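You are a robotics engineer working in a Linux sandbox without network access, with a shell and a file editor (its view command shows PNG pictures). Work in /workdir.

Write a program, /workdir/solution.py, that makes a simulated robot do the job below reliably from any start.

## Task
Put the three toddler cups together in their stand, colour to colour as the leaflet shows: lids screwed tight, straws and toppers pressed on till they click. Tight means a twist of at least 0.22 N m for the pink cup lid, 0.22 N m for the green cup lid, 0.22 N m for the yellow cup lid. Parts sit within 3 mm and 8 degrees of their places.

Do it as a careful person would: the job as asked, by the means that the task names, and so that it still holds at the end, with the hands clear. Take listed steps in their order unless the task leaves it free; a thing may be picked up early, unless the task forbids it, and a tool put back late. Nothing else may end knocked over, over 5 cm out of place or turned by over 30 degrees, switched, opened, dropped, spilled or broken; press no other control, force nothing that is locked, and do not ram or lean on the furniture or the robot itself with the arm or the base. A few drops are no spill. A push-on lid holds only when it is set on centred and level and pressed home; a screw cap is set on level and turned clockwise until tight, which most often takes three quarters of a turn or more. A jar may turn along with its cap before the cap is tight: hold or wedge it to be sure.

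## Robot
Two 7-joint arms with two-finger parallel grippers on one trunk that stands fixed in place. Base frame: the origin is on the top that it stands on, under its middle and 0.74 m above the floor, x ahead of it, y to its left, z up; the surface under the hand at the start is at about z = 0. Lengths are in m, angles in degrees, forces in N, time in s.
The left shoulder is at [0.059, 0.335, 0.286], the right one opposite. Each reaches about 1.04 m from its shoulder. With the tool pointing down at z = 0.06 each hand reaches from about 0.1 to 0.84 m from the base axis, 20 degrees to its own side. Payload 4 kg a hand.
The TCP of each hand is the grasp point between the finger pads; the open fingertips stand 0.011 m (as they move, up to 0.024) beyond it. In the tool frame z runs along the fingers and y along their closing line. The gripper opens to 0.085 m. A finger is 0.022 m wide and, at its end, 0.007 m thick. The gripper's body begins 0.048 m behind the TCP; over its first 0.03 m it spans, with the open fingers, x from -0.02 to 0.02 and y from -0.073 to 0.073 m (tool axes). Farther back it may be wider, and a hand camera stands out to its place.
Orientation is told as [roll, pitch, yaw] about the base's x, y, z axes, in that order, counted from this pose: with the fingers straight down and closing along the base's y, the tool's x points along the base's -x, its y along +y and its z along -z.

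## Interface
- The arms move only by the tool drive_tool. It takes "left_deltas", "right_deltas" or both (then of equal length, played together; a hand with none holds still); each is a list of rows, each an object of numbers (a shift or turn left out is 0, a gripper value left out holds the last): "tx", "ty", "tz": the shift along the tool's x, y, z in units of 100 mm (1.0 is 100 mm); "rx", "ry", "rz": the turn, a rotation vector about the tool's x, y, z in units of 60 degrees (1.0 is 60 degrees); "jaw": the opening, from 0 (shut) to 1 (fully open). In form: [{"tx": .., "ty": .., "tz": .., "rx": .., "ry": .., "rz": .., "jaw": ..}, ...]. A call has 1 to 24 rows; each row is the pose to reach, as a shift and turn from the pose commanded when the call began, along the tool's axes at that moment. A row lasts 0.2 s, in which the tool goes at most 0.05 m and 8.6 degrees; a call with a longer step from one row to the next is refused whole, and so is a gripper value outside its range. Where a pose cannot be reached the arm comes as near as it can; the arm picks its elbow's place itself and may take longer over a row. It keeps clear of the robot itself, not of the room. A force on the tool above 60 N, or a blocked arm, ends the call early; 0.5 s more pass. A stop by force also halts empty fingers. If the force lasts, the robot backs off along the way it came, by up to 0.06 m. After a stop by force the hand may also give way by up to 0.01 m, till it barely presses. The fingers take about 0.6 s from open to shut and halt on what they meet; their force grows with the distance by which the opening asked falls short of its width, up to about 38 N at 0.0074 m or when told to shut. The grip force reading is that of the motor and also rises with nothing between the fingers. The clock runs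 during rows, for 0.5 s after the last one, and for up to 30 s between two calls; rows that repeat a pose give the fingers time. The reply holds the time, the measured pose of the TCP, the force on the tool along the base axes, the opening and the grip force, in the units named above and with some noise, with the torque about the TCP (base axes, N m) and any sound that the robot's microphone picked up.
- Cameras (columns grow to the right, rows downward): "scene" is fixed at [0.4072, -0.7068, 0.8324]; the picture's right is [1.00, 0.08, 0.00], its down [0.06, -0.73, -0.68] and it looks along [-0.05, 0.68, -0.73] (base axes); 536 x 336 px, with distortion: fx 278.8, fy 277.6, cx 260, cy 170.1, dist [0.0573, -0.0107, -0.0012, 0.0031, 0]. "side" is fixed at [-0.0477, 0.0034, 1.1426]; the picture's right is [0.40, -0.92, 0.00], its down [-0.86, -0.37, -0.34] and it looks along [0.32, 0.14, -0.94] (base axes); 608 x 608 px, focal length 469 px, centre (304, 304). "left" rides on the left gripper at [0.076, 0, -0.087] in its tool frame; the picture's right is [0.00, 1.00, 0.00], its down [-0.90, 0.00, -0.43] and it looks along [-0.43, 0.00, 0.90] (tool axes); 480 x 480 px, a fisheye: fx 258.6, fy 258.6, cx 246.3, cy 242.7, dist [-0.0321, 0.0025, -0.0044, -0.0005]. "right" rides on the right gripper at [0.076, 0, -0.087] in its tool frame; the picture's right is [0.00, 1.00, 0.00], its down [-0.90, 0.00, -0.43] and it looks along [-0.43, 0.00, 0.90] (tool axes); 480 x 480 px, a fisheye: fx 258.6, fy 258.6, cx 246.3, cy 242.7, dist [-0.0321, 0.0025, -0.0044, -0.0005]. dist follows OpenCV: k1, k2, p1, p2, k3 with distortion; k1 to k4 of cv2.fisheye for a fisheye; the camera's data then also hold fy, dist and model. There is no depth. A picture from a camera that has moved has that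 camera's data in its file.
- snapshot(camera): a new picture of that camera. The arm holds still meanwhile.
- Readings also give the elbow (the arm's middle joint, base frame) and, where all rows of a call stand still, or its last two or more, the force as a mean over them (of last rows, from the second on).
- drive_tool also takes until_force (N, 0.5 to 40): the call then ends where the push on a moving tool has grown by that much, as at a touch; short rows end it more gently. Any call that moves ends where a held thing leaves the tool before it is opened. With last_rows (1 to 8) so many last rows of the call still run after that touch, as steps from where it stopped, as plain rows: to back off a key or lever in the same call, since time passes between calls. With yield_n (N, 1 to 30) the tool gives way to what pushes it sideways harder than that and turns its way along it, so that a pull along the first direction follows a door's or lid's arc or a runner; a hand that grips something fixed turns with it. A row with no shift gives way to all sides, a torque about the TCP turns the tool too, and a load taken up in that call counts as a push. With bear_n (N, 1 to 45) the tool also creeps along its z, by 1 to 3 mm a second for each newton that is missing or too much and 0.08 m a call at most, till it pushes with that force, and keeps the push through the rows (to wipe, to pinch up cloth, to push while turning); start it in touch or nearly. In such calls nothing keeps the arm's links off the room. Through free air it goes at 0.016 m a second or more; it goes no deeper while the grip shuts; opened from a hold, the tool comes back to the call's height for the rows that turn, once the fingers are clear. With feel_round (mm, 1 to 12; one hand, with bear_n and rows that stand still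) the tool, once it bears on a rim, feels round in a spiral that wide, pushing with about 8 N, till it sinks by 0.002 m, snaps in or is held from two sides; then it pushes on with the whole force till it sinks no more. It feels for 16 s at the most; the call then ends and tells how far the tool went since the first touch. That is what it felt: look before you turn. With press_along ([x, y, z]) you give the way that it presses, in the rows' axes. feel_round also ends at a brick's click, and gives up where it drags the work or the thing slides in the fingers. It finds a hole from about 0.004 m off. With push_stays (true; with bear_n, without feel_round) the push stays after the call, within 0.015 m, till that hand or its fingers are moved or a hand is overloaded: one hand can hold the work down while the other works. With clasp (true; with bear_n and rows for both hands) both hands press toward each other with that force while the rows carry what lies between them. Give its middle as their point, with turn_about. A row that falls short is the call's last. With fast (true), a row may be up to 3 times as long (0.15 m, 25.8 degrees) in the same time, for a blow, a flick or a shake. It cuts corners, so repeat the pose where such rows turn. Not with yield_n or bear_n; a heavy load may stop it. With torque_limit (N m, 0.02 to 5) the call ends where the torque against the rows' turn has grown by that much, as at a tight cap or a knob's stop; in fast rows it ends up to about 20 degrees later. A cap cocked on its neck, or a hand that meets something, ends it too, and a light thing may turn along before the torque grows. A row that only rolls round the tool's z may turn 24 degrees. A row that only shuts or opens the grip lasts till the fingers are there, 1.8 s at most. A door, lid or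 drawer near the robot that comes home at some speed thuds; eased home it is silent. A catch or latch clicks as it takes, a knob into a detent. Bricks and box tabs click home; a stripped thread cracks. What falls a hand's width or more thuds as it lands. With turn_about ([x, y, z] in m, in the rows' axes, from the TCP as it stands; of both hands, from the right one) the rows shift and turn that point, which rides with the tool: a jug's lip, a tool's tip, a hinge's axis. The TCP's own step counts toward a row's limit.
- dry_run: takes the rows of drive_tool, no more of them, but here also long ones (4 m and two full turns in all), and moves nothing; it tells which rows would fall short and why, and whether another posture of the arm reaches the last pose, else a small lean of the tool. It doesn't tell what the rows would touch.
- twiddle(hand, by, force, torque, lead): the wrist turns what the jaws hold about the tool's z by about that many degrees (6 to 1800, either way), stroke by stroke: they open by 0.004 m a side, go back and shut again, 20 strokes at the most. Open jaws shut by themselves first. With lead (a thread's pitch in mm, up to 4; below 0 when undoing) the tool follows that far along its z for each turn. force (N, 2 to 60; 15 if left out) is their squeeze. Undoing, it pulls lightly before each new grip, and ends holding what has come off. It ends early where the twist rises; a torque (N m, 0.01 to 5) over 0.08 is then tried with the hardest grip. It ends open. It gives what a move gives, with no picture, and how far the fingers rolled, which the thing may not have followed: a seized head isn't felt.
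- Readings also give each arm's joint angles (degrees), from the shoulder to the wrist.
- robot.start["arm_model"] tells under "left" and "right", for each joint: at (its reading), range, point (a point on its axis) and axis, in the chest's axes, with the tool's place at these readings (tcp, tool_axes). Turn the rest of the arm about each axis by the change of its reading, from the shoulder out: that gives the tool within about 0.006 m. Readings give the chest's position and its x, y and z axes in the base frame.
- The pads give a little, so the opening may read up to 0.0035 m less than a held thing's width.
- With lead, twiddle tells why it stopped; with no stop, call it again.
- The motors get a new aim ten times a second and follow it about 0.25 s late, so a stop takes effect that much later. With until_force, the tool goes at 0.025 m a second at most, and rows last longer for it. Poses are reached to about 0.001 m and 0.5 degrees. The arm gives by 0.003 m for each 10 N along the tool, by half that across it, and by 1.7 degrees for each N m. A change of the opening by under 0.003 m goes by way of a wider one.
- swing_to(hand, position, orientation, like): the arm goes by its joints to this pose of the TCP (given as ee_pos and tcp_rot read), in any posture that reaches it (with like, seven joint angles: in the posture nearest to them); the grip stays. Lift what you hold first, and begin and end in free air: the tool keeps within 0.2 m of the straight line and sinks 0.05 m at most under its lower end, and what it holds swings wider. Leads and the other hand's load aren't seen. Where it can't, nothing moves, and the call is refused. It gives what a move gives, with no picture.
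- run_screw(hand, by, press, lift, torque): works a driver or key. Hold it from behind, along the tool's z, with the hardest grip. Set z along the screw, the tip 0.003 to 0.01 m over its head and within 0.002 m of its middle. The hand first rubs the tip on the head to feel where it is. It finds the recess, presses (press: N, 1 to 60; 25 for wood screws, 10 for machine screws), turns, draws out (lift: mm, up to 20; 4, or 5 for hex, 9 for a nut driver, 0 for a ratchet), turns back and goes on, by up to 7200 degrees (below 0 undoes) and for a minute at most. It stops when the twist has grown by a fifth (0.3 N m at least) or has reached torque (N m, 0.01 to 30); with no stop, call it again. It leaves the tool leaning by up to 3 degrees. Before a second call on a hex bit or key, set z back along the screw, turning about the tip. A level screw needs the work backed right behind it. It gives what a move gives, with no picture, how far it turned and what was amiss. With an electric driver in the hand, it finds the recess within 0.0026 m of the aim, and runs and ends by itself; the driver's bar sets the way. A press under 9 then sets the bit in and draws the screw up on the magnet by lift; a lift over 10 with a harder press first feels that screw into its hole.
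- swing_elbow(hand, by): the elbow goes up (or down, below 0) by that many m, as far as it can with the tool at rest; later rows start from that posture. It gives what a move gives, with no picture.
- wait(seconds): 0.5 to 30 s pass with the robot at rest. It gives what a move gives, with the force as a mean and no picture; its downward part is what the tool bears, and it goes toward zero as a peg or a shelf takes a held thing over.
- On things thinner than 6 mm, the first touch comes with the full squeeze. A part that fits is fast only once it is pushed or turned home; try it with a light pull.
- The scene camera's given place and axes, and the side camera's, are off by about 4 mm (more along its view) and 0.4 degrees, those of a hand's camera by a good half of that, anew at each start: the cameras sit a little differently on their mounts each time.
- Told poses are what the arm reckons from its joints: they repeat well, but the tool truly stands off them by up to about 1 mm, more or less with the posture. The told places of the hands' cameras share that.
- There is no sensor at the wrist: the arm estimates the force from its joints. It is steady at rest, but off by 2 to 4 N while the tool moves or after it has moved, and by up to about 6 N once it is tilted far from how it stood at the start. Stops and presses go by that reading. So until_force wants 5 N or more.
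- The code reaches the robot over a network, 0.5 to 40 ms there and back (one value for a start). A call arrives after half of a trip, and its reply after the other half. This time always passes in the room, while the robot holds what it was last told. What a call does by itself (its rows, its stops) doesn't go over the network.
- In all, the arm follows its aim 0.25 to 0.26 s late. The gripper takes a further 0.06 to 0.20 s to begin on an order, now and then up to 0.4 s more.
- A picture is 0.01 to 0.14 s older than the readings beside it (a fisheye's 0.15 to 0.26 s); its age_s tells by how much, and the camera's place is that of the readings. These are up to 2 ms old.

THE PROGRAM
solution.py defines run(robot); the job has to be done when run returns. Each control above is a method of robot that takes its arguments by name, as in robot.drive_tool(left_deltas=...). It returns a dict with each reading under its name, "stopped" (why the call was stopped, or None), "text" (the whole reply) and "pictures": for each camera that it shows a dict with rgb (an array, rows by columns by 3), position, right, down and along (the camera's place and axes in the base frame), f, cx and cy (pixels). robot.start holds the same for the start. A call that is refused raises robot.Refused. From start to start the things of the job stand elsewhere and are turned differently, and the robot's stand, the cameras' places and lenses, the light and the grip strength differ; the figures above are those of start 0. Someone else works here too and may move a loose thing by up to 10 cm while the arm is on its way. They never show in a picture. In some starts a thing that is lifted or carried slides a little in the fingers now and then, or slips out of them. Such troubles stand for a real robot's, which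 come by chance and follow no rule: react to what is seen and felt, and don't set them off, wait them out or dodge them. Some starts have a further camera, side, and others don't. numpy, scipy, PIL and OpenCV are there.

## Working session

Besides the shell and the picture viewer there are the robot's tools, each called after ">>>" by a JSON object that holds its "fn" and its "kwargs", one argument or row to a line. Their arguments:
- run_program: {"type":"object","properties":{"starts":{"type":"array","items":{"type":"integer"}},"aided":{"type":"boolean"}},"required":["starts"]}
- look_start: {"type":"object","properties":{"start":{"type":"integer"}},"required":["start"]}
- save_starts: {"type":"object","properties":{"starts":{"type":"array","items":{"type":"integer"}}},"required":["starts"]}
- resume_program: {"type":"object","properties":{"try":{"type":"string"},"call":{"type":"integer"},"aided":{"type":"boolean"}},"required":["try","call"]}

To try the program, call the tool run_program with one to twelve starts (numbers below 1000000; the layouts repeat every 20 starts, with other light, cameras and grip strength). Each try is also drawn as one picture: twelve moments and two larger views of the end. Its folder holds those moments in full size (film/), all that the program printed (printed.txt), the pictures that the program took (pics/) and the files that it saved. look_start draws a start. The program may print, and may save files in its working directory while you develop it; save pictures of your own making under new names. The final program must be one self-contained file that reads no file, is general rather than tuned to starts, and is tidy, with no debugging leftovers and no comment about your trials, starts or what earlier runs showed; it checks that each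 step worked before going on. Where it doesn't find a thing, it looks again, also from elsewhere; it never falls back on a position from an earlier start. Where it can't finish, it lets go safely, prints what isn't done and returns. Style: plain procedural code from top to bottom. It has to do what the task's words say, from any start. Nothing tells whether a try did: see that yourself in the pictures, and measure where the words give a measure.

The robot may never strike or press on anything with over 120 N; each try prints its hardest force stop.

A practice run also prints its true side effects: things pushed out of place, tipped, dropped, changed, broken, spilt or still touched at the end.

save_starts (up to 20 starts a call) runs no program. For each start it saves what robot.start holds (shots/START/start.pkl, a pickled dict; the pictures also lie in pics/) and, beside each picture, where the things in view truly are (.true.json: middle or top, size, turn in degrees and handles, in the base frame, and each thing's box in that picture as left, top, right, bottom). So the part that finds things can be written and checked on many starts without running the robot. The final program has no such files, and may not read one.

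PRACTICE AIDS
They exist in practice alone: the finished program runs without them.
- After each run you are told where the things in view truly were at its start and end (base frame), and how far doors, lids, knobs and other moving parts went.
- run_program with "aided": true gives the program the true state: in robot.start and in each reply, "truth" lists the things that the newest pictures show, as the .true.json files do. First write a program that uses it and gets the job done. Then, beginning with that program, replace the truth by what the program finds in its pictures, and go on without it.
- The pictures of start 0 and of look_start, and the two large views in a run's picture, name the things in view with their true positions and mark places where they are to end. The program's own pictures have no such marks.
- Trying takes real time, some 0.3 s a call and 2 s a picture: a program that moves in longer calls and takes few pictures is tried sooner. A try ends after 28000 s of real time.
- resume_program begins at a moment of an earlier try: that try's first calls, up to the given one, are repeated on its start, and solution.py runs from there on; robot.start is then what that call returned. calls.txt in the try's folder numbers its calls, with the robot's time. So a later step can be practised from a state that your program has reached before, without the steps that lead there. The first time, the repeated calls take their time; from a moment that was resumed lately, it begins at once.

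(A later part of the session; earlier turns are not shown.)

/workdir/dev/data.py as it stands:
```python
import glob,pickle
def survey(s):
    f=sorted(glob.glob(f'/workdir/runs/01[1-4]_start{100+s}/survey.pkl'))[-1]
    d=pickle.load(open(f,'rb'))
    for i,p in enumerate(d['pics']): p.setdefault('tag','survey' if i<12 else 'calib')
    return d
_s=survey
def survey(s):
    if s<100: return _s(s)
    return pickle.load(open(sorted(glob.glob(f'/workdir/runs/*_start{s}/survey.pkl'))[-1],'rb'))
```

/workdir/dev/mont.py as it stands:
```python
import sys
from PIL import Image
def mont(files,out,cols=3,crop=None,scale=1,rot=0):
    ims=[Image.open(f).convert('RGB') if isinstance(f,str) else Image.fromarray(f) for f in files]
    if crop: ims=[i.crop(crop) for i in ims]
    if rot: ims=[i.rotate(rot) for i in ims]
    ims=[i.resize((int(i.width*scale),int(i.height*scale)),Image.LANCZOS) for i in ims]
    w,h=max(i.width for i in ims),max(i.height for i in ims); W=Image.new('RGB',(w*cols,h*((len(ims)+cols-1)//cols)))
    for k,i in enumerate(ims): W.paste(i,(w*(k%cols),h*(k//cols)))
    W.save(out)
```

```bash
cd /workdir; cat src/k_job.py; cat dev/wrap.py
```

```text
# ---------------------------------------------------------------- handling a part

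def reach_in(hand, tcp, axes):
    """Goes the last stretch along the fingers."""
    for back, step in ((STAND_OFF, .015), (.012, .01), (0, .004)):
        if not is_near(hand, tcp - back * axes[:, 2], axes, .001, .5):
            if drive(hand, tcp - back * axes[:, 2], axes, step, until_force=10)["stopped"]:
                raise RuntimeError("the fingers met something")
    align(hand, tcp, axes)


def let_go(hand, opening):
    """Opens the fingers and draws them back along themselves."""
    set_opening(hand, opening)
    for part in world["parts"]:
        if part["holder"] == hand:
            part.update(pose=held_pose(part), holder=None)
    tcp, axes = tool_pose(hand)
    drive(hand, tcp - STAND_OFF * axes[:, 2], axes, .012)
    if opening < PEEP:
        set_opening(hand, PEEP)


def come_up_to(part, goal, lift):
    """Looks at a part from two sides and ends before it; returns the plan for carrying it, or None."""
    views, score = [], 0
    for _ in range(8):
        plan = part["pose"] and plan_carry(part, goal, lift)
        if not plan:
            return None
        hand, stance = plan["hand"], plan["pick"]
        tcp, axes = tool_on(part["pose"], plan["grip"]["in hand"], stance["closing"])
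        before, middle = tcp - STAND_OFF * axes[:, 2], middle_of(part["kind"], part["pose"])
        if len(views) == 2 and score > LEAST_MATCH and is_near(hand, before, axes, .008, 6):
            return plan
        part["hand"] = hand
        ready(hand, max(stance["opening"], PEEP))
        spot = not views and viewpoint(hand, part, middle, axes, stance["joints"], .3 * (not is_upright(part["pose"])))
        go(hand, *(spot or (before, axes, stance["joints"])))
        views = views[-1:] + [look(hand)]
        if any(it is part for it in refresh(views[-1], middle)):
            views = []
        else:
            score = measure(part, views)
            views = views if score > LEAST_MATCH else []
    raise RuntimeError("its place stays unsure")


def pick_up(part, goal, lift):
    """Takes a part in a grip that suits the goal; returns the stance for the goal, or None."""
    plan = come_up_to(part, goal, lift)
    if not plan:
        return None
    hand, grip, stance, up = plan["hand"], plan["grip"], plan["pick"], lift_for(part)
    ready(hand, stance["opening"])
    reach_in(hand, *tool_on(part["pose"], grip["in hand"], stance["closing"]))
    set_opening(hand, 0)
    if abs(opening_of(hand) - grip["width"]) > .004:
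        let_go(hand, stance["opening"])
        raise RuntimeError("the fingers missed it")
    tcp, axes = tool_pose(hand)
    foot, axis = (part["pose"][0] - tcp) @ axes, part["pose"][1] @ axes
    part.update({"holder": hand, "pose": None, "width": opening_of(hand), "clicked": False,
                 "in hand": (foot * [1, 0, 1], unit(axis * [1, 0, 1]))})
    if rise(hand, up, until_force=12)["stopped"]:
        raise RuntimeError("it is caught on something")
    return plan["put"]


def is_held(part):
    return opening_of(part["holder"]) > .6 * part["width"]


def press_down(part, lowest, force):
    """Lowers a held part slowly until it bears or its foot is at this height."""
    for _ in range(3):
        way = held_pose(part)[0][2] - lowest
        if rise(part["holder"], -min(way, .024), .001, until_force=force)["stopped"] or way <= .024:
            return


def insert(part, closing):
    """Lowers a part that hangs over its seat into it; whether it went home."""
    hand, kind, seat = part["holder"], part["kind"], seat_of(part)[0]
    align(hand, *tool_on((at_height(seat, HOVER[kind]), UP), part["in hand"], closing))
    tcp, axes = tool_on((at_height(seat, ENTRY[kind] + .004), UP), part["in hand"], closing)
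    if drive(hand, tcp, axes, .005, until_force=8)["stopped"]:
        return False
    align(hand, tcp, axes)
    for force in (7, 8, 10):
        press_down(part, seat[2] - .007, force)
        height = held_pose(part)[0][2]
        if part["clicked"] or (kind not in CLICKING and height < seat[2] + HOME_WITHIN[kind]):
            return part["clicked"] or height > seat[2] - .005
        if force < 10 and height > ENTRY[kind] - .004:
            command("drive_tool", **{hand + "_deltas": [{"tz": 0.}]}, bear_n=7, feel_round=3,
                    press_along=(-UP @ axes).tolist())
    return False


def hang_over_seat(part, stance):
    """Carries a part over its seat, measuring both on the way; returns the stance as corrected."""
    hand, lift = part["holder"], HOVER[part["kind"]] - seat_of(part)[0][2]
    tcp, axes = tool_on(seat_of(part), part["in hand"], stance["closing"])
    mouth = at_height(seat_of(part)[0], MOUTH[part["kind"]])
    spot, views = viewpoint(hand, beneath(part), mouth, axes, stance["joints"]), []
    for _ in range(5):
        go(hand, *(spot or (tcp + lift * UP, axes, stance["joints"])))
        views = views[-1:] + [look(hand)]
        if not is_held(part):
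            raise RuntimeError("it has slipped out of the fingers")
        if measure_in_hand(part, views[-1]) < .15 and spot:
            raise RuntimeError("it can't be made out in the fingers")
        if measure_seat(part, views):
            part["seat missed"] = 0
        elif len(views) == 2:
            part["seat missed"] += 1
            raise RuntimeError("its seat isn't where it was")
        stance = plan_put(part, seat_of(part), lift, stance["joints"])
        tcp, axes = tool_on(seat_of(part), part["in hand"], stance["closing"])
        if not spot and len(views) == 2 and is_near(hand, tcp + lift * UP, axes, .008, 6):
            return stance
        spot = None
    raise RuntimeError("it won't hang steady over its seat")


def put_in_stand(part, stance):
    hand = part["holder"]
    for _ in range(3):
        stance = hang_over_seat(part, stance)
        if insert(part, stance["closing"]):
            break
        rise(hand, HOVER[part["kind"]] - held_pose(part)[0][2])
    else:
        raise RuntimeError("it won't go in")
    let_go(hand, stance["opening"])
    part.update(pose=(at_height(part["pose"][0], seat_of(part)[0][2]), UP), seated=True)
    if not is_seen_seated(part, hand):
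        part.update(pose=None, seated=False)
        raise RuntimeError("it isn't seen in its seat")


def resting_places(kind, tilt, point):
    """Poses on roomy, level places that both arms can work at, the nearest to a point first."""
    spots = level_grid(np.arange(.2, .47, .02), np.arange(-.4, .45, .02), .006).reshape(-1, 3)
    cylinders, boxes, spheres = obstacles()
    raised = [box for box in boxes if box[0][2] + box[1][2] > TRAY_FLOOR + .001]
    room = distance(spots, (cylinders, raised, spheres)) * (spots[:, 1] > world["corner"][1] + .1)
    cost = .3 * norm(spots - point) + .2 * np.abs(spots[:, 1]) - 3 * np.minimum(room, .09)
    chosen = []
    for k in np.argsort(cost):
        if room[k] > .045 and len(chosen) < 6 and all(norm(spots[k] - spot) > .05 for spot in chosen):
            chosen.append(spots[k])
    return [resting(kind, spot, tilt, azimuth) for spot in chosen for azimuth in range(0, 360, 45 if tilt else 360)]


def put_down(part, goal, stance):
    hand = part["holder"]
    for _ in range(2):
        tcp, axes = tool_on(goal, part["in hand"], stance["closing"])
        go(hand, tcp + LIFT * UP, axes, stance["joints"])
        measure_in_hand(part, look(hand))
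        stance = plan_put(part, goal, LIFT, stance["joints"])
        tcp, axes = tool_on(goal, part["in hand"], stance["closing"])
        if is_near(hand, tcp + LIFT * UP, axes, .01, 8):
            break
    if not drive(hand, tcp + .006 * UP, axes, .005, until_force=7)["stopped"]:
        drive(hand, tcp - .001 * UP, axes, .001, until_force=5)
    let_go(hand, stance["opening"])


def relay(part):
    """Lays a part down where, and turned so that, it can be taken for the stand."""
    kind, start, seat = part["kind"], part["pose"], seat_of(part)
    tilt = min(RESTS[kind][:2], key=lambda rest: abs(rest - angle_between(start[1], UP)))
    options = []
    for goal in resting_places(kind, tilt, start[0]) if plan_carry(part, start, LIFT) else ():
        second = plan_carry({**part, "pose": goal}, seat, HOVER[kind] - seat[0][2])
        first = second and plan_carry(part, goal, LIFT)
        if first:
            options.append((first["cost"] + second["cost"], goal))
        if len(options) == 5:
            break
    goal = min(options, key=lambda option: option[0])[1] if options else None
    stance = goal and pick_up(part, goal, LIFT)
    if not stance:
        world["doubted"].append(middle_of(kind, start))
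        raise RuntimeError("there is no way to take hold of it")
    put_down(part, goal, stance)


def set_aside(part):
    """Puts a part that is still held down in a free place, at worst by dropping it from just above."""
    hand = part["holder"]
    if hand_clearance(hand_shape(hand), *tool_pose(hand), obstacles(hand)) < .003:
        rise(hand, max(.02, HOVER[part["kind"]] - held_pose(part)[0][2]), until_force=12)
    for tilt in RESTS[part["kind"]][:2]:
        for goal in resting_places(part["kind"], tilt, tool_pose(hand)[0]):
            if stances(hand, part["kind"], goal, part, LIFT, obstacles(hand)):
                put_down(part, goal, plan_put(part, goal, LIFT, joints_of(hand)))
                return
    spot = resting_places(part["kind"], 0, tool_pose(hand)[0])[0][0]
    go(hand, spot + .15 * UP, leaning(0, 0))
    rise(hand, .002 - hand_clearance(hand_shape(hand), *tool_pose(hand), obstacles(hand)), .005, until_force=6)
    let_go(hand, min(part["width"] + .02, FULL_OPENING))


# ---------------------------------------------------------------- screwing a lid on

def roll_room(hand, way, most, lid):
    """How far the hand can roll about its axis, clockwise (1) or back (-1)."""
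    tcp, axes = tool_pose(hand)
    angles = np.arange(4, most + 1, 4.)
    room = hand_clearance(hand_spheres(LID_OPENING), tcp, axes @ spin(2, np.radians(way * angles)),
                          obstacles(hand, lid))
    free = (room > .001) & (way * SIDE[hand] * joints_of(hand)[6] + angles < 135)
    return 4. * np.cumprod(free).sum()


def plan_screwing(lid):
    """Stances for one hand over the lid and for the other one round the cup."""
    cup, best = part_of("cup", lid["colour"]), None
    turning = next(grip for grip in grips_of("lid") if grip["lean"] == 0)
    holds = [grip for grip in grips_of("cup", CUP_WAIST) if 45 <= grip["lean"] <= 75 and grip["cost"] < 2]
    for hand in HANDS:
        over = stances(hand, "lid", lid["pose"], turning, 0, obstacles(hand, lid, parked(other(hand))[2]))
        if not over:
            continue
        cost = over["cost"] + .3 * np.abs(SIDE[hand] * over["joints"][:, 6] - 30) + 30 * (hand != lid["hand"])
        cost += 100 * lid["failed with"].count(hand)
        for i in [i for i in np.argsort(cost) if abs(over["joints"][i, 2]) < 45 and abs(over["joints"][i, 4]) < 90][:30]:
            if best and cost[i] + 60 > best["cost"]:
                break
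            swept = [obstacles(other(hand), cup, over["joints"][i] + np.eye(7)[6] * SIDE[hand] * angle)
                     for angle in (0, TIGHTENING_STROKE)]
            things = *swept[0][:2], np.r_[swept[0][2], swept[1][2]]
            for grip in holds:
                beside = stances(other(hand), "cup", cup["pose"], grip, 0, things)
                if beside and (not best or cost[i] + beside["cost"].min() < best["cost"]):
                    best = {"hand": hand, "cost": cost[i] + beside["cost"].min(), "turning": turning, "holding": grip,
                            "over": stance_at(over, i), "beside": stance_at(beside, beside["cost"].argmin())}
    if not best:
        raise RuntimeError("the cup can't be held while its lid is turned")
    return best


def straddle(hand, lid, plan):
    """Looks at a lid from just above and lowers the open fingers round it."""
    views = [look(hand)]
    measure_stand(views)
    if not measure_stack(lid, views):
        raise RuntimeError("the lid isn't on its cup")
    height, tilt = lid_offset(lid, views)
    if not lid["turned"] and (height > LID_SET_ON + .004 or tilt > 6):
        lid.update(seated=False, pose=None)
        raise RuntimeError("the lid isn't level on its cup")
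    reach_in(hand, *tool_on((at_height(lid["pose"][0], SEATED["lid"] + .004), UP), plan["turning"]["in hand"],
                            plan["over"]["closing"]))


def run_down(hand, lid):
    """Turns a lid down its thread in long strokes, pressing lightly."""
    tcp, axes = tool_pose(hand)
    back = roll_room(hand, -1, 96, lid)
    room = back + roll_room(hand, 1, 124 - back, lid)
    if room < TIGHTENING_STROKE:
        raise RuntimeError("there is no room to turn the lid")
    count = int(np.ceil(RUN_DOWN / room))
    lid["turned"] = True
    for stroke in range(count):
        roll(hand, -RUN_DOWN / count if stroke else -back, 20)
        align(hand, tcp, axes @ spin(2, np.radians(-back)), 1)
        set_opening(hand, 0)
        if abs(opening_of(hand) - HOLDS["lid"][0][2]) > .004:
            raise RuntimeError("the fingers missed the lid")
        roll(hand, RUN_DOWN / count, 12, bear_n=7)
        set_opening(hand, LID_OPENING)
    lid["pose"] = at_height(lid["pose"][0], SEATED["lid"]), UP


def twists_felt(hand):
    """The twist about the upright that the turning hand and the holding hand feel."""
    return np.array([world["readings"][hand + "_torque"][2], -world["readings"][other(hand) + "_torque"][2]])


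def tighten(hand):
    """Turns a lid on in small steps while the other hand holds its cup; returns the twist reached."""
    tcp, axes = tool_pose(hand)
    for _ in range(20):
        set_opening(hand, 0)
        unloaded, twist, turned = twists_felt(hand), 0, 0
        while twist < TIGHT and turned < TIGHTENING_STROKE:
            step = 2 if twist > .1 or not turned else 4
            roll(hand, step, 1)
            turned, twist = turned + step, np.min(twists_felt(hand) - unloaded)
        set_opening(hand, LID_OPENING)
        if twist > TIGHT_ENOUGH:
            break
        align(hand, tcp, axes)
    return twist


def screw_on(lid):
    """Runs a lid down its thread, then holds the cup with the other hand and turns the lid tight."""
    plan = plan_screwing(lid)
    hand, holder, over, beside = plan["hand"], other(plan["hand"]), plan["over"], plan["beside"]
    lid["hand"] = hand
    ready(hand, LID_OPENING)
    tcp, axes = tool_on(lid["pose"], plan["turning"]["in hand"], over["closing"])
    go(hand, tcp + STAND_OFF * UP, axes, over["joints"])
    if not lid["turned"]:
        straddle(hand, lid, plan)
        run_down(hand, lid)
        rise(hand, STAND_OFF)
    views = [look(hand)]
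    measure_stand(views)
    measure_stack(lid, views)

    ready(holder, beside["opening"])
    waist, waist_axes = tool_on(part_of("cup", lid["colour"])["pose"], plan["holding"]["in hand"], beside["closing"])
    go(holder, waist - STAND_OFF * waist_axes[:, 2], waist_axes, beside["joints"])
    reach_in(holder, waist, waist_axes)
    set_opening(holder, 0)
    if abs(opening_of(holder) - plan["holding"]["width"]) > .004:
        raise RuntimeError("the fingers missed the cup")
    go(hand, tcp + STAND_OFF * UP, axes, over["joints"])
    straddle(hand, lid, plan)
    twist = tighten(hand)

    rise(hand, STAND_OFF)
    views = [look(hand)]
    park(hand)
    let_go(holder, beside["opening"])
    height, tilt = lid_offset(lid, views + [look(holder)])
    if twist < TIGHT_ENOUGH or abs(height - SEATED["lid"]) > .003 or tilt > 6:
        raise RuntimeError("the lid doesn't come tight and level")


# ---------------------------------------------------------------- the job

def fit(part):
    """Takes a part from where it lies to its place in the stand."""
    if world["unsure"] or part["pose"] is None:
        survey()
    if part["seat missed"] > 1 and beneath(part):
        beneath(part).update(seated=False, done=False, pose=None, turned=False)
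        part["seat missed"] = 0
        raise RuntimeError("the part beneath it is missing")
    if part["clicked"] and part["pose"] and norm(part["pose"][0] - seat_of(part)[0]) < .006:
        part.update(pose=seat_of(part), seated=True)
    if not part["seated"]:
        lift = HOVER[part["kind"]] - seat_of(part)[0][2]
        stance = pick_up(part, seat_of(part), lift)
        for remedy in (inspect, relay):
            if not stance and part["pose"]:
                remedy(part)
                stance = pick_up(part, seat_of(part), lift)
        if not stance:
            raise RuntimeError("it can't be found or reached")
        put_in_stand(part, stance)
    if part["kind"] == "lid":
        screw_on(part)
    part["done"] = True


def attempt(step, *arguments):
    """Runs a step; tells what went wrong, and whether it worked."""
    try:
        step(*arguments)
    except (RuntimeError, world["robot"].Refused) as trouble:
        part = world["current"]
        print(f"{part['colour']} {part['kind']}:" if part else "Setback:", trouble)
        return False
    return True


def free_hand(hand):
    """Opens a hand that is close to something, and draws it back."""
    if hand_clearance(hand_spheres(opening_of(hand)), *tool_pose(hand), obstacles(hand)) < .01:
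        let_go(hand, min(opening_of(hand) + .012, FULL_OPENING))


def recover():
    """Empties and frees both hands after a setback."""
    for part in world["parts"]:
        for _ in range(3):
            if part["holder"] and is_held(part):
                attempt(set_aside, part)
        if part["holder"]:
            if is_held(part):
                attempt(let_go, part["holder"], min(part["width"] + .012, FULL_OPENING))
            part.update(holder=None, pose=None)
    for hand in sorted(HANDS, key=lambda hand: tool_pose(hand)[1][2, 2]):
        attempt(free_hand, hand)
    world["unsure"] = True


def next_part():
    """The next part in the leaflet's order, leaving awkward ones till the end of their step."""
    waiting = [part for part in world["parts"]
               if not part["done"] and part["tries"] < TRIES and (not beneath(part) or beneath(part)["done"])]
    return min(waiting, default=None, key=lambda part: (STEPS.index(part["kind"]), part["tries"], not part["pose"]))


def run(robot):
    parts = [{"kind": kind, "colour": colour, "pose": None, "holder": None, "hand": None, "seated": False,
              "clicked": False, "turned": False, "done": False, "tries": 0, "seat missed": 0, "failed with": []}
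             for kind in STEPS for colour in COLOURS]
    world.update(robot=robot, readings=robot.start, parts=parts, current=None, unsure=False, surveys=0, doubted=[],
                 gains={}, lever={}, mount={hand: np.zeros(6) for hand in HANDS})
    if attempt(get_bearings, robot.start) or attempt(get_bearings, robot.start):
        while part := next_part():
            world["current"] = part
            part["tries"] += 1
            if not attempt(fit, part):
                part["failed with"].append(part["hand"])
                recover()
    world["current"] = None
    for hand in HANDS:
        attempt(park, hand)
    left = [f"{part['colour']} {part['kind']}" for part in parts if not part["done"]]
    print("Not done: " + ", ".join(left) if left else "All three cups are together.")


# ======================================================= DEV WRAPPER
import pickle, time, traceback, re, copy, base64, zlib, builtins
DBG = {"n": CALL0, "truth": {}, "calls": [], "log": None, "brief": []}
np.set_printoptions(precision=4, suppress=True, linewidth=200)
def _say(*a):
    if DBG["log"] is None: DBG["log"] = open("log.txt", "w")
    builtins.print(f"[{DBG['n']} {world['readings']['time_s']:.0f}s]", *a, file=DBG["log"], flush=True)
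def print(*a):
    _say("PRINT", *a); builtins.print(f"[{DBG['n']} {world['readings']['time_s']:.0f}s]", " ".join(map(str, a))[:110])
_command = command
def command(name, **a):
    DBG["n"] += 1
    robot = world["robot"]; box = {}
    class Spy:
        Refused = robot.Refused
        def __getattr__(self, k):
            def f(**kw):
                try: box["r"] = getattr(robot, k)(**kw)
                except robot.Refused as e:
                    _say("REFUSED", k, str(e)[:200]); DBG["n"] -= REFUSED_UNCOUNTED; raise
                return box["r"]
            return f
    world["robot"] = Spy()
    try: return _command(name, **a)
    finally:
        world["robot"] = robot
        r = box.get("r")
        if r:
            slim = {k: v for k, v in r.items() if k not in ("pictures",)}
            DBG["calls"].append((DBG["n"], name, a, slim))
            if name == "snapshot" and "rgb" in r["pictures"][a["camera"]]:
                with open(f"pic_{DBG['n']:04d}.pkl", "wb") as f:
                    pickle.dump((a["camera"], r["pictures"][a["camera"]], {k: v for k, v in world["readings"].items() if k != "pictures"}, r.get("truth")), f)
            if r.get("truth"): DBG["truth"] = r["truth"]
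            heard = re.findall(r"heard[^\n]*", r["text"])
            h = a.get("hand") or ("left" if "left_deltas" in a else "right")
            opts = {k: v for k, v in a.items() if k in ("bear_n", "feel_round", "until_force", "torque_limit")}
            if r.get("stopped") or heard or "feel_round" in a:
                _say("  cmd", name, h, opts, "stopped:", r.get("stopped"), heard, "pos", r.get(h + "_ee_pos"), "F", r.get(h + "_ft_force"), r["text"][-400:].replace("\n", " ") if "feel_round" in a else "")
def _truth(part, pose):
    if pose is None: return ""
    names = {"boot": "boot", "cup": "toddler", "seal": "seal", "lid": "lid", "straw": "drinking", "topper": "topper"}
    m = middle_of(part["kind"], pose)
    T = [t for t in DBG["truth"] if names[part["kind"]] in t["name"] and norm(np.array(t["centre"]) - m) < .04]
    if not T: return "no truth"
    t = min(T, key=lambda t: norm(np.array(t["centre"]) - m))
    return f"err {np.round((m - t['centre']) * 1000, 1)} tilt {angle_between(pose[1], UP):.1f}/{t['tilt']}"
def _wrap(name, before=None, after=None):
    f = globals()[name]
    def g(*a, **k):
        if before: before(*a, **k)
        t0 = time.process_time(); r = f(*a, **k)
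        if after: DBG["cpu"] = time.process_time() - t0; after(r, *a, **k)
        return r
    globals()[name] = g
def _nm(p): return p["colour"] + " " + p["kind"]
def _dump(tag):
    w = {k: v for k, v in world.items() if k != "robot"}
    w["readings"] = {k: v for k, v in w["readings"].items() if k != "pictures"}
    pickle.dump(w, open(f"world_{DBG['n']:04d}_{tag}.pkl", "wb"))
_scores = [0]
_wrap("close_fit", after=lambda r, *a, **k: _scores.append(r[1]))
_wrap("fit", before=lambda p: (_dump("fit"), _say("=== FIT", _nm(p), "try", p["tries"], None if p["pose"] is None else (middle_of(p["kind"], p["pose"]), p["pose"][1]))))
_wrap("screw_on", before=lambda p: (_dump("screw"), _say("--- SCREW", _nm(p))))
_wrap("put_in_stand", before=lambda p, s: _dump("put"))
_wrap("relay", before=lambda p: _say("--- RELAY", _nm(p)))
_wrap("inspect", before=lambda p: _say("--- INSPECT", _nm(p)))
_wrap("set_aside", before=lambda p: _say("--- SET ASIDE", _nm(p)))
_wrap("survey", before=lambda: _say("--- SURVEY"))
_wrap("take_stock", after=lambda r, v: _say("stock", f"cpu {DBG['cpu']:.0f}", world["stand"], " ".join(f"{p['colour'][0]}{p['kind']}:" + ("MISSING" if p["pose"] is None else f"{p.get('score', 0):.2f}t{angle_between(p['pose'][1], UP):.0f}") for p in loose_parts())))
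_wrap("calibrate", after=lambda r, h, v: _say("calibrate", h, world["mount"][h] * 1000, world["stand"]))
def _plan(r, p, *a, **k):
    if r: _say("plan", r["hand"], f"cost {r['cost']:.0f} lean {np.degrees(np.arctan2(r['grip']['in hand'][1][0], -r['grip']['in hand'][1][2])):.0f} w {r['grip']['width']} open {r['pick']['opening']:.3f}/{r['put']['opening']:.3f} cpu {DBG['cpu']:.1f}")
    else: _say("plan NONE", f"cpu {DBG['cpu']:.1f}")
_wrap("plan_carry", after=_plan)
_wrap("route", after=lambda r, h, g, m, *a: (r is None or len(r) > 1 or DBG["cpu"] > 3) and _say("route", h, m, r and len(r), f"cpu {DBG['cpu']:.1f}"))
_wrap("measure", after=lambda r, p, v: _say("measure", len(v), f"score {r:.2f}", middle_of(p["kind"], p["pose"]), _truth(p, p["pose"])))
_wrap("refresh", after=lambda r, v, pt: r and _say("GONE", [(_nm(p), p["pose"] and middle_of(p["kind"], p["pose"])) for p in r]))
_wrap("measure_in_hand", before=lambda p, v: DBG.update(was=p["in hand"]), after=lambda r, p, v: _say("in hand", f"score {r:.2f} w {opening_of(p['holder']):.4f}", "CHANGED" if DBG["was"] is not p["in hand"] else "", np.round(1000 * (p["in hand"][0] - DBG["was"][0]), 1), f"{angle_between(p['in hand'][1], DBG['was'][1]):.1f}", _truth(p, held_pose(p))))
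_wrap("measure_stack", after=lambda r, p, v: _say("stack", _nm(p), r, f"score {_scores[-1]:.2f}", p["pose"][0], "off ring", np.round(1000 * (p["pose"][0] - ring_place(p["colour"], 0))[:2], 1), _truth(p, p["pose"])))
_wrap("measure_seat", after=lambda r, p, v: _say("seat", r, seat_of(p)[0], _truth(beneath(p), beneath(p)["pose"]) if beneath(p) else ""))
_wrap("lid_offset", after=lambda r, p, v: _say("lid offset", f"{r[0]:.4f} tilt {r[1]:.1f}", _truth(p, (at_height(p["pose"][0], r[0]), UP))))
_wrap("measure_stand", after=lambda r, v: _say("stand", r, world["stand"]))
_wrap("insert", after=lambda r, p, *a: _say("insert", r, "foot", held_pose(p)[0], "F", world["readings"][p["holder"] + "_ft_force"]))
_wrap("set_opening", after=lambda r, h, o: o == 0 and _say("gripped", h, opening_of(h), world["readings"][h + "_grip_force"], "F", world["readings"][h + "_ft_force"]))
_wrap("plan_screwing", after=lambda r, l: _say("screw plan", r["hand"], f"cost {r['cost']:.0f} cpu {DBG['cpu']:.0f}", r["over"]["joints"].round(), r["beside"]["joints"].round()))
_wrap("tighten", after=lambda r, h: _say("tighten", r))
_wrap("roll", after=lambda r, h, d, s, **k: (k or s == 1) and _say("roll", h, round(d), k, "z", r[h + "_ee_pos"][2], "T", r[h + "_torque"][2], r[other(h) + "_torque"][2], "F", r[h + "_ft_force"], "j", np.round(r[h + "_joint angles"]).astype(int)))
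_run = run
def run(robot):
    try:
        if STATE:
            def restore(start):
                w = pickle.loads(zlib.decompress(base64.b64decode(STATE))); w.pop("readings")
                fresh = world["parts"]
                for p, q in zip(fresh, w.pop("parts")):
                    p.update(q)
                    if not p["done"]: p.update({"tries": 0, "failed with": []})
                world.update(w); world["current"] = None
            globals()["get_bearings"] = restore
        _run(robot)
    except BaseException:
        builtins.print(traceback.format_exc()[-900:]); _say(traceback.format_exc())
    finally:
        _dump("end"); _say("END", f"cpu {time.process_time():.0f}")
        pickle.dump(DBG["calls"], open("calls.pkl", "wb"))
```

```bash
cd /workdir; cat dev/load.py dev/x7.py dev/sub.py; ls runs | tail -20; ls runs/018* | head -30; df -h . | tail -1
```

```text
import sys,glob,pickle,time; sys.path.insert(0,'/workdir/dev')
for f in sorted(glob.glob('/workdir/src/*.py')): exec(compile(open(f).read(),f,'exec'))
from mont import mont
from data import survey
np.set_printoptions(precision=4,suppress=True,linewidth=170)
def load_views(s):
    d=survey(s); world.clear(); world['mount']={h:np.zeros(6) for h in HANDS}
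    world['gains']={h:np.median([white_balance(p['rgb']) for p in d['pics'] if p['hand']==h and p['tag']=='survey'],0).astype(np.float32) for h in HANDS}
    V=[]; world['lever']={h:np.array([0,-.031,-.1112]) for h in HANDS}
    for p in d['pics']:
        h=p['hand']
        if h+'_ee_pos' not in p['read']:
            M=np.array([[0,1,0],[-.90267,0,-.43034],[-.43034,0,.90267]]); A=camera_axes(p)
            p['read']={h+'_ee_pos':p['position']-world['lever'][h]@A,h+'_tcp_rot':Rotation.from_matrix(A.T@M@FINGERS_DOWN).as_euler('xyz',degrees=True),h+'_width':.085}
        v=make_view(p['hand'],p,p['read']); v['tag']=p['tag']; v['read']=p['read']; V.append(v)
    return d,V
def u8(x): return np.clip(x,0,255).astype(np.uint8)
def rect(v,o,ex,ey,w,h,res,gain=1,step=None):
    a,b=np.meshgrid(np.arange(int(w/res)+1)*res-w/2,np.arange(int(h/res)+1)*res-h/2)
    X=np.array(o,float)+a[...,None]*np.array(ex)+b[...,None]*np.array(ey)
    im=u8(cv2.remap(v['rgb'].astype(np.float32),project(v,X).astype(np.float32),None,cv2.INTER_CUBIC)*gain).copy()
    if step:
        o2=im.copy()
        for k in range(-int(w/2/step),int(w/2/step)+1):
            x=int(round((k*step+w/2)/res)); cv2.line(o2,(x,0),(x,im.shape[0]),(0,0,255) if k else (255,0,0),1); cv2.putText(im,str(int(round(k*step*1000))),(x+2,12),0,0.35,(255,0,0))
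        for k in range(-int(h/2/step),int(h/2/step)+1):
            y=int(round((k*step+h/2)/res)); cv2.line(o2,(0,y),(im.shape[1],y),(0,0,255) if k else (255,0,0),1); cv2.putText(im,str(int(round(-k*step*1000))),(2,y-2),0,0.35,(255,0,0))
        im=cv2.addWeighted(im,0.7,o2,0.3,0)
    return im
def calibrated(s):
    d,V=load_views(s); world['stand']=find_stand([v for v in V if v['tag']=='survey'])
    for h in HANDS:
        R=[v for v in V if v['hand']==h]
        if any(v['tag']=='calib' for v in R): calibrate(h,R)
    return d,V
def cloud(V):
    sift=cv2.SIFT_create(contrastThreshold=.015); F=[sift.detectAndCompute(cv2.resize(u8(v['rgb']),None,fx=2,fy=2),u8(cv2.resize(v['clear'],None,fx=2,fy=2))) for v in V]; out=[]
    def rays(v,px):
        n=(px-v['centre'])/v['focal']; rd=norm(n); t=rd.copy(); k=v['dist']
        for _ in range(8): t=rd/(1+t**2*(k[0]+t**2*(k[1]+t**2*(k[2]+t**2*k[3]))))
        return np.c_[n/rd[:,None]*np.sin(t)[:,None],np.cos(t)]@v['axes']
    for i in range(len(V)):
        for j in range(i):
            if not .05<norm(V[i]['eye']-V[j]['eye'])<.3: continue
            M=[m for m,n in cv2.BFMatcher().knnMatch(F[i][1],F[j][1],k=2) if m.distance<.7*n.distance]
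            if not M: continue
            a=rays(V[i],np.array([F[i][0][m.queryIdx].pt for m in M])/2-.25); b=rays(V[j],np.array([F[j][0][m.trainIdx].pt for m in M])/2-.25)
            w=V[j]['eye']-V[i]['eye']; n=np.cross(a,b); t=np.sum(np.cross(w,b)*n,1)/np.sum(n*n,1); ok=(np.abs(unit(n)@w)<.0015)&(t>0)&(norm(n)>.15)
            out.append((V[i]['eye']+a*t[:,None])[ok])
    return np.concatenate(out)
def overlay(v,items,size=None,n=260,gain=1,c=None):
    kind,pose=items[0][:2]; c=middle_of(kind,pose) if c is None else c; uv=project(v,c); half=(size or max(length_of(kind),.06)*1.35)/2/norm(c-v['eye'])*v['focal'][0]; k=n/2/half
    M=np.array([[k,0,n/2-k*uv[0]],[0,k,n/2-k*uv[1]]]); im=u8(cv2.warpAffine(v['rgb'].astype(np.float32)*gain,M,(n,n),flags=cv2.INTER_CUBIC)).copy()
    for it in items:
        p,nm,b=outline(it[0],it[1],v,*it[2:])
        for q,bb in zip(project(v,p),b):
            x,y=M@[*q,1]
            if abs(x)<1e4 and abs(y)<1e4: cv2.circle(im,(int(round(x*16)),int(round(y*16))),12,(0,0,255) if bb else (255,0,0),-1,cv2.LINE_AA,4)
    return im
def kind_of(name):
    for k,n in (('boot','boot'),('cup','toddler'),('seal','seal'),('lid','lid'),('straw','drinking'),('topper','topper')):
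        if n in name: break
    else: return None,None
    c=[c for c in COLOURS if c in name]+[{'r':'pink','f':'green','c':'yellow'}.get(name[0])]
    return k,c[0]
def loadpic(f,h='right'):
    P=pickle.load(open(f,'rb')); world.setdefault('mount',{h:np.zeros(6) for h in HANDS}); world['gains']={h:white_balance(P['rgb']).astype(np.float32)}; return make_view(P,h)
import re,os
def wfile(run,n):
    fs=sorted(glob.glob(f'{run}/world_*.pkl')); ok=[f for f in fs if int(re.search(r'world_(\d+)',f).group(1))<=n]
    return (ok or fs)[-1 if ok else 0]
def setworld(run,n):
    world.clear(); world.update(pickle.load(open(wfile(run,n),'rb')))
def pic(run,n,w=True):
    if w: setworld(run,n)
    h,P,r,T=pickle.load(open(f'{run}/pic_{n:04d}.pkl','rb')); v=make_view(h,P,r); v['truth']=T; v['n']=n; world['readings']=r
    return v
def picnums(run): return sorted(int(f[-8:-4]) for f in glob.glob(f'{run}/pic_*.pkl'))
def truth_of(v,kind,near):
    T=[t for t in v['truth'] or [] if kind_of(t['name'])[0]==kind]
    t=min(T,key=lambda t:norm(np.array(t['centre'])-near),default=None)
    return t if t and norm(np.array(t['centre'])-near)<.04 else None
def sheet(ims,out,cols,labels=None):
    ims=[i.copy() for i in ims]; h=max(i.shape[0] for i in ims); w=max(i.shape[1] for i in ims); S=np.zeros((h*-(-len(ims)//cols),w*cols,3),np.uint8)
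    for k,i in enumerate(ims):
        if labels: cv2.putText(i,str(labels[k]),(3,14),0,.45,(0,0,0),3); cv2.putText(i,str(labels[k]),(3,14),0,.45,(255,255,0),1)
        S[k//cols*h:k//cols*h+i.shape[0],k%cols*w:k%cols*w+i.shape[1]]=i
    cv2.imwrite(out,S[...,::-1])
def survey_of(name):
    """views, truth"""
    if isinstance(name,int):
        d,V=load_views(name); V=[v for v in V if v['tag']=='survey']; world['stand']=find_stand(V); find_room(V); T=d['truth']
    else:
        first=int(re.search(r'world_(\d+)',sorted(glob.glob(name+'/world_*'))[0]).group(1))
        N=[n for n in picnums(name) if n<=first]; V=[pic(name,n) for n in N]; T={}
        for v in V:
            for t in v['truth'] or []: T[t['name'],round(t['centre'][0],2),round(t['centre'][1],2)]=t
        T=list(T.values()); V=V[:12]
    world['parts']=[dict(kind=k,colour=c,pose=None,seated=False,holder=None) for k in STEPS for c in COLOURS]
    return V,T
exec(open('dev/load.py').read())
def fix():
    world.update(doubted=[],current=None,unsure=False)
def err(v,kind,pose):
    m=middle_of(kind,pose); t=truth_of(v,kind,m)
    return 'nt' if not t else f"{np.round((m-t['centre'])*1000,1)}"
for run in sys.argv[2:]:
  N=picnums(run)
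  for f in sorted(glob.glob(run+'/world_*_put.pkl')):
    n=int(re.search(r'world_(\d+)',f).group(1)); world.clear(); world.update(pickle.load(open(f,'rb'))); fix()
    part=next(p for p in world['parts'] if p['holder'])
    if part['kind'] not in sys.argv[1].split(',') or part['tries']>2: continue
    nxt=min([int(re.search(r'world_(\d+)',g).group(1)) for g in glob.glob(run+'/world_*.pkl') if int(re.search(r'world_(\d+)',g).group(1))>n],default=1e9)
    views=[]; out=f"{run[-6:]} {n} {part['colour'][0]}{part['kind']}"
    for k in [k for k in N if n<k<=nxt][:2]:
        v=pic(run,k,False); views.append(v); was=part['in hand']; t0=time.time()
        if opening_of(part['holder'])>part['width']+.005: break
        s=measure_in_hand(part,v); ok=measure_seat(part,views); b=beneath(part)
        out+=f" | ih {s:.2f}{' CHG' if was is not part['in hand'] else ''} {err(v,part['kind'],held_pose(part))} seat {ok} {err(v,b['kind'],b['pose']) if b else ''} {time.time()-t0:.0f}s"
    print(out,flush=True)
def sub(f,a,b):
    s=open(f).read(); assert s.count(a)==1,(f,a[:80],s.count(a)); open(f,'w').write(s.replace(a,b))
def cut(f,a,b,new):
    s=open(f).read(); assert s.count(a)==1,(f,a,s.count(a)); i=s.index(a); j=s.index(b,i+1) if b else len(s); open(f,'w').write(s[:i]+new+s[j:])
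015_start120
015_start126
015_start135
016_start0
016_start2
016_start4
016_start7
017_start6
018_start1
018_start10
018_start11
018_start12
018_start13
018_start14
018_start17
018_start3
018_start5
018_start6
018_start8
018_start9
runs/018_start1:
pic_0004.pkl
pic_0007.pkl
pic_0010.pkl
pic_0013.pkl
pic_0016.pkl
pic_0019.pkl
pic_0023.pkl
pic_0026.pkl
pic_0029.pkl
pic_0032.pkl
pics
printed.txt
solution.py

runs/018_start10:
calls.pkl
calls.txt
film
film.png
log.txt
pic_0004.pkl
pic_0007.pkl
pic_0010.pkl
pic_0013.pkl
pic_0016.pkl
pic_0019.pkl
pic_0023.pkl
pic_0026.pkl
pic_0029.pkl
/dev/vda        252G  5.1G   77G   7% /
```

```bash
cd /workdir; cat dev/fake.py dev/fakeall.sh dev/flt.sh; cat dev/build.py
```

```text
"""kinematic fake: python3 dev/fake.py layout..."""
import sys,os,pickle,time,glob,builtins
src="\n\n\n".join(open(f).read().strip("\n") for f in sorted(glob.glob('/workdir/src/*.py')))+"\n"
PATCH='''
import pickle
class Fake:
    class Refused(Exception): pass
    def __init__(s,W):
        s.W=W; s.t=0; s.j={h:parked(h)[2] for h in HANDS}; s.w={h:.085 for h in HANDS}; s.held={h:None for h in HANDS}; s.tq={h:0. for h in HANDS}
        s.true={(p["kind"],p["colour"]):p["pose"] for p in W["parts"]}; s.start=s.reply(); s.worst=(1,None); s.sw=0
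    def reply(s,stopped=None,text=""):
        r={"time_s":s.t,"stopped":stopped,"text":text}
        for h in HANDS:
            tcp,ax=forward(h,s.j[h])[2:]
            r.update({h+"_ee_pos":tcp,h+"_tcp_rot":Rotation.from_matrix(ax@FINGERS_DOWN).as_euler("xyz",degrees=True),h+"_joint angles":s.j[h],h+"_width":s.w[h],h+"_grip_force":0,h+"_ft_force":[0,0,0],h+"_torque":[0,0,s.tq[h]]})
        return r
    def wait(s,seconds): s.t+=seconds; return s.reply()
    def snapshot(s,camera): return {**s.reply(),"pictures":{camera:{}}}
    def swing_to(s,hand,position,orientation,like):
        dt=np.abs(s.j[hand]-like).max()/19+.6; s.t+=dt; s.sw+=dt; s.j[hand]=np.array(like); s.follow(hand); return s.reply()
    def follow(s,h):
        if s.held[h]:
            k,(f,a)=s.held[h]; tcp,ax=forward(h,s.j[h])[2:]; s.true[k]=(tcp+ax@f,ax@a)
    def setpose(s,h,tcp,ax):
        q=postures(h,tcp,ax,elbows=s.j[h][2]*SIDE[h]+np.array([0,-3,3,-8,8,-20,20]))
        c=np.nan_to_num(travel(q,s.j[h])+np.where(np.minimum(q-JOINT_LOW,JOINT_HIGH-q).min(-1)<0,1e3,0),nan=1e4); k=c.argmin()
        if c[k]>60: _say("!!! IK JUMP",h,c[k],s.j[h].round(),q[k].round())
        if c[k]<1e3: s.j[h]=q[k]
        s.follow(h)
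    def drive_tool(s,**a):
        h="left" if "left_deltas" in a else "right"; rows=a[h+"_deltas"]; tcp,ax=forward(h,s.j[h])[2:]; prev=np.zeros(6); text=""
        assert 1<=len(rows)<=24
        s.t+=.5
        for r in rows:
            d=np.array([r.get(k,0) for k in ("tx","ty","tz","rx","ry","rz")])*[.1,.1,.1,60,60,60]; e=d-prev; prev=d
            if norm(e[:3])>.05 or norm(e[3:])>(24 if norm(e[:5])<1e-9 else 8.6): raise s.Refused("long row")
            s.t+=max(.2,norm(e[:3])/.025 if "until_force" in a else 0)
            s.setpose(h,tcp+ax@d[:3],ax@Rotation.from_rotvec(d[3:],degrees=True).as_matrix())
            if s.held[h] and s.held[other(h)] and d[5]: s.tq[h]+=.12*e[5]; s.tq[other(h)]-=.12*e[5]
            if "bear_n" in a and s.held[h] and d[5]:
                t,x=forward(h,s.j[h])[2:]; s.setpose(h,t-UP*.006*d[5]/620,x)
            if s.held[h] and "until_force" in a:
                (k,c),f=s.held[h][0],s.true[s.held[h][0]][0]; z=LID_SET_ON if k=="lid" else SEATED[k]
                if norm((f-ring_place(c,0))[:2])<.01 and f[2]<=z and (ax@e[:3])[2]<0:
                    t,x=forward(h,s.j[h])[2:]; s.setpose(h,t+UP*(z-f[2]),x); return s.reply("changed by as much as was asked","heard: snap"*(k in CLICKING))
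            if "jaw" in r:
                s.t+=.8; w=r["jaw"]*.085; t,x=forward(h,s.j[h])[2:]
                if w>s.w[h]: s.held[h]=None; s.tq={h:0. for h in HANDS}
                elif w==0:
                    for key,(f,axis) in s.true.items():
                        P=t+np.array([(u,0,fingertip(.03 if key[0] in ("seal","straw","topper") else .055)-v) for u in np.linspace(-.011,.011,12) for v in np.linspace(0.0005,.02,12)])@x.T-f
                        hh=P@axis; rr=norm(P-hh[:,None]*axis); R=radius_at(key[0],hh); ww=2*np.sqrt(np.where(R>rr,R*R-rr*rr,0)).max()
                        if ww>w: w=ww; s.held[h]=(key,((f-t)@x,axis@x))
                s.w[h]=w
        return s.reply()
def look(hand): command("wait",seconds=.5); command("snapshot",camera=hand); return {}
def refresh(v,p): return []
def measure(p,v): p["pose"]=world["fake"].true[p["kind"],p["colour"]]; return 1
def measure_in_hand(p,v): return 1
def measure_stand(v): return True
def measure_stack(p,v): return True
def measure_seat(p,v): return True
def lid_offset(l,v): return (.101 if l["turned"] else .107),0
def blanked(v,p): return v
def find_parts(v,missing,near=None):
    for p in missing: p["pose"]=world["fake"].true[p["kind"],p["colour"]]
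def take_stock(v):
    for p in loose_parts(): p["pose"]=world["fake"].true[p["kind"],p["colour"]]
def get_bearings(start):
    W=world["fake"].W
    world.update({k:W[k] for k in ("stand","corner","trays","leaflet")})
    for p,q in zip(world["parts"],W["parts"]): p["pose"]=q["pose"]
'''
for s in map(int,sys.argv[1:]):
    os.makedirs(f'/workdir/v/fake{s}',exist_ok=True); os.chdir(f'/workdir/v/fake{s}')
    for f in glob.glob('*'): os.remove(f)
    G={}; exec(compile(src+PATCH+"\nSTATE=''\nCALL0=0\nREFUSED_UNCOUNTED=0\n"+open('/workdir/dev/wrap.py').read(),'sol','exec'),G)
    W=pickle.load(open(f'/workdir/v/world{s}.pkl','rb'))
    G['world'].update(W)
    for p in W['parts']:
        if p['pose'][1][2]<-.9 or (s==6 and p['kind']=='straw'): p['pose']=G['resting'](p['kind'],G['middle_of'](p['kind'],p['pose']),0)
    G['world'].clear(); R=G['Fake'](W); G['world']['fake']=R; t0=time.time()
    print('--- layout',s,flush=True); G['_dump']=lambda tag: pickle.dump({k:v for k,v in G['world'].items() if k not in('robot','fake')},open(f"world_{G['DBG']['n']:04d}_{tag}.pkl",'wb'))
    G['run'](R); print(f'    sim {R.t:.0f}s swing {R.sw:.0f}s calls {G["DBG"]["n"]} cpu {time.time()-t0:.0f}s',flush=True)
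#!/bin/bash
cd /workdir; export OMP_NUM_THREADS=1 OPENBLAS_NUM_THREADS=1
echo "$@" | tr ' ' '\n' | xargs -P2 -I{} sh -c 'timeout ${T:-240} python3 dev/fake.py {} > v/fake{}.txt 2>&1'
for s in "$@"; do cat v/fake$s.txt; grep -h "RELAY\|!!!\|route.*None" v/fake$s/log.txt | cut -c1-150 | head -8; done
#!/bin/bash
f=$1/log.txt; [ -f $f ] || f=$1/printed.txt
grep "^\[\|^The\|^Not\|^All\|^Stop\|^A view\|Trace\|Error" $f | grep -v "plan \(left\|right\)" | sed 's/stopped: stopped in row \([0-9]*\) ([a-z]* hand): /r\1 /; s/the force on the tool changed by as much as was asked; the commanded pose now lies on the row.s line[^\[]*/TOUCH /; s/the commanded pose is now the measured one//; s/cmd drive_tool//' | cut -c1-${2:-175}
"""build.py [final | debug [world.pkl]]"""
import sys,glob,base64,zlib,re
src="\n\n\n".join(open(f).read().strip("\n") for f in sorted(glob.glob('/workdir/src/*.py')))+"\n"
if sys.argv[1]=='debug':
    state,n='',0
    if len(sys.argv)>2:
        state=base64.b64encode(zlib.compress(open(sys.argv[2],'rb').read())).decode(); n=int(re.search(r'world_(\d+)',sys.argv[2]).group(1)); print('resume at call',n)
    src+=f"\nSTATE={state!r}\nCALL0={n}\nREFUSED_UNCOUNTED=0\n"+open('/workdir/dev/wrap.py').read()
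open('/workdir/solution.py','w').write(src); compile(src,'solution.py','exec'); print(len(src.splitlines()),'lines')
```

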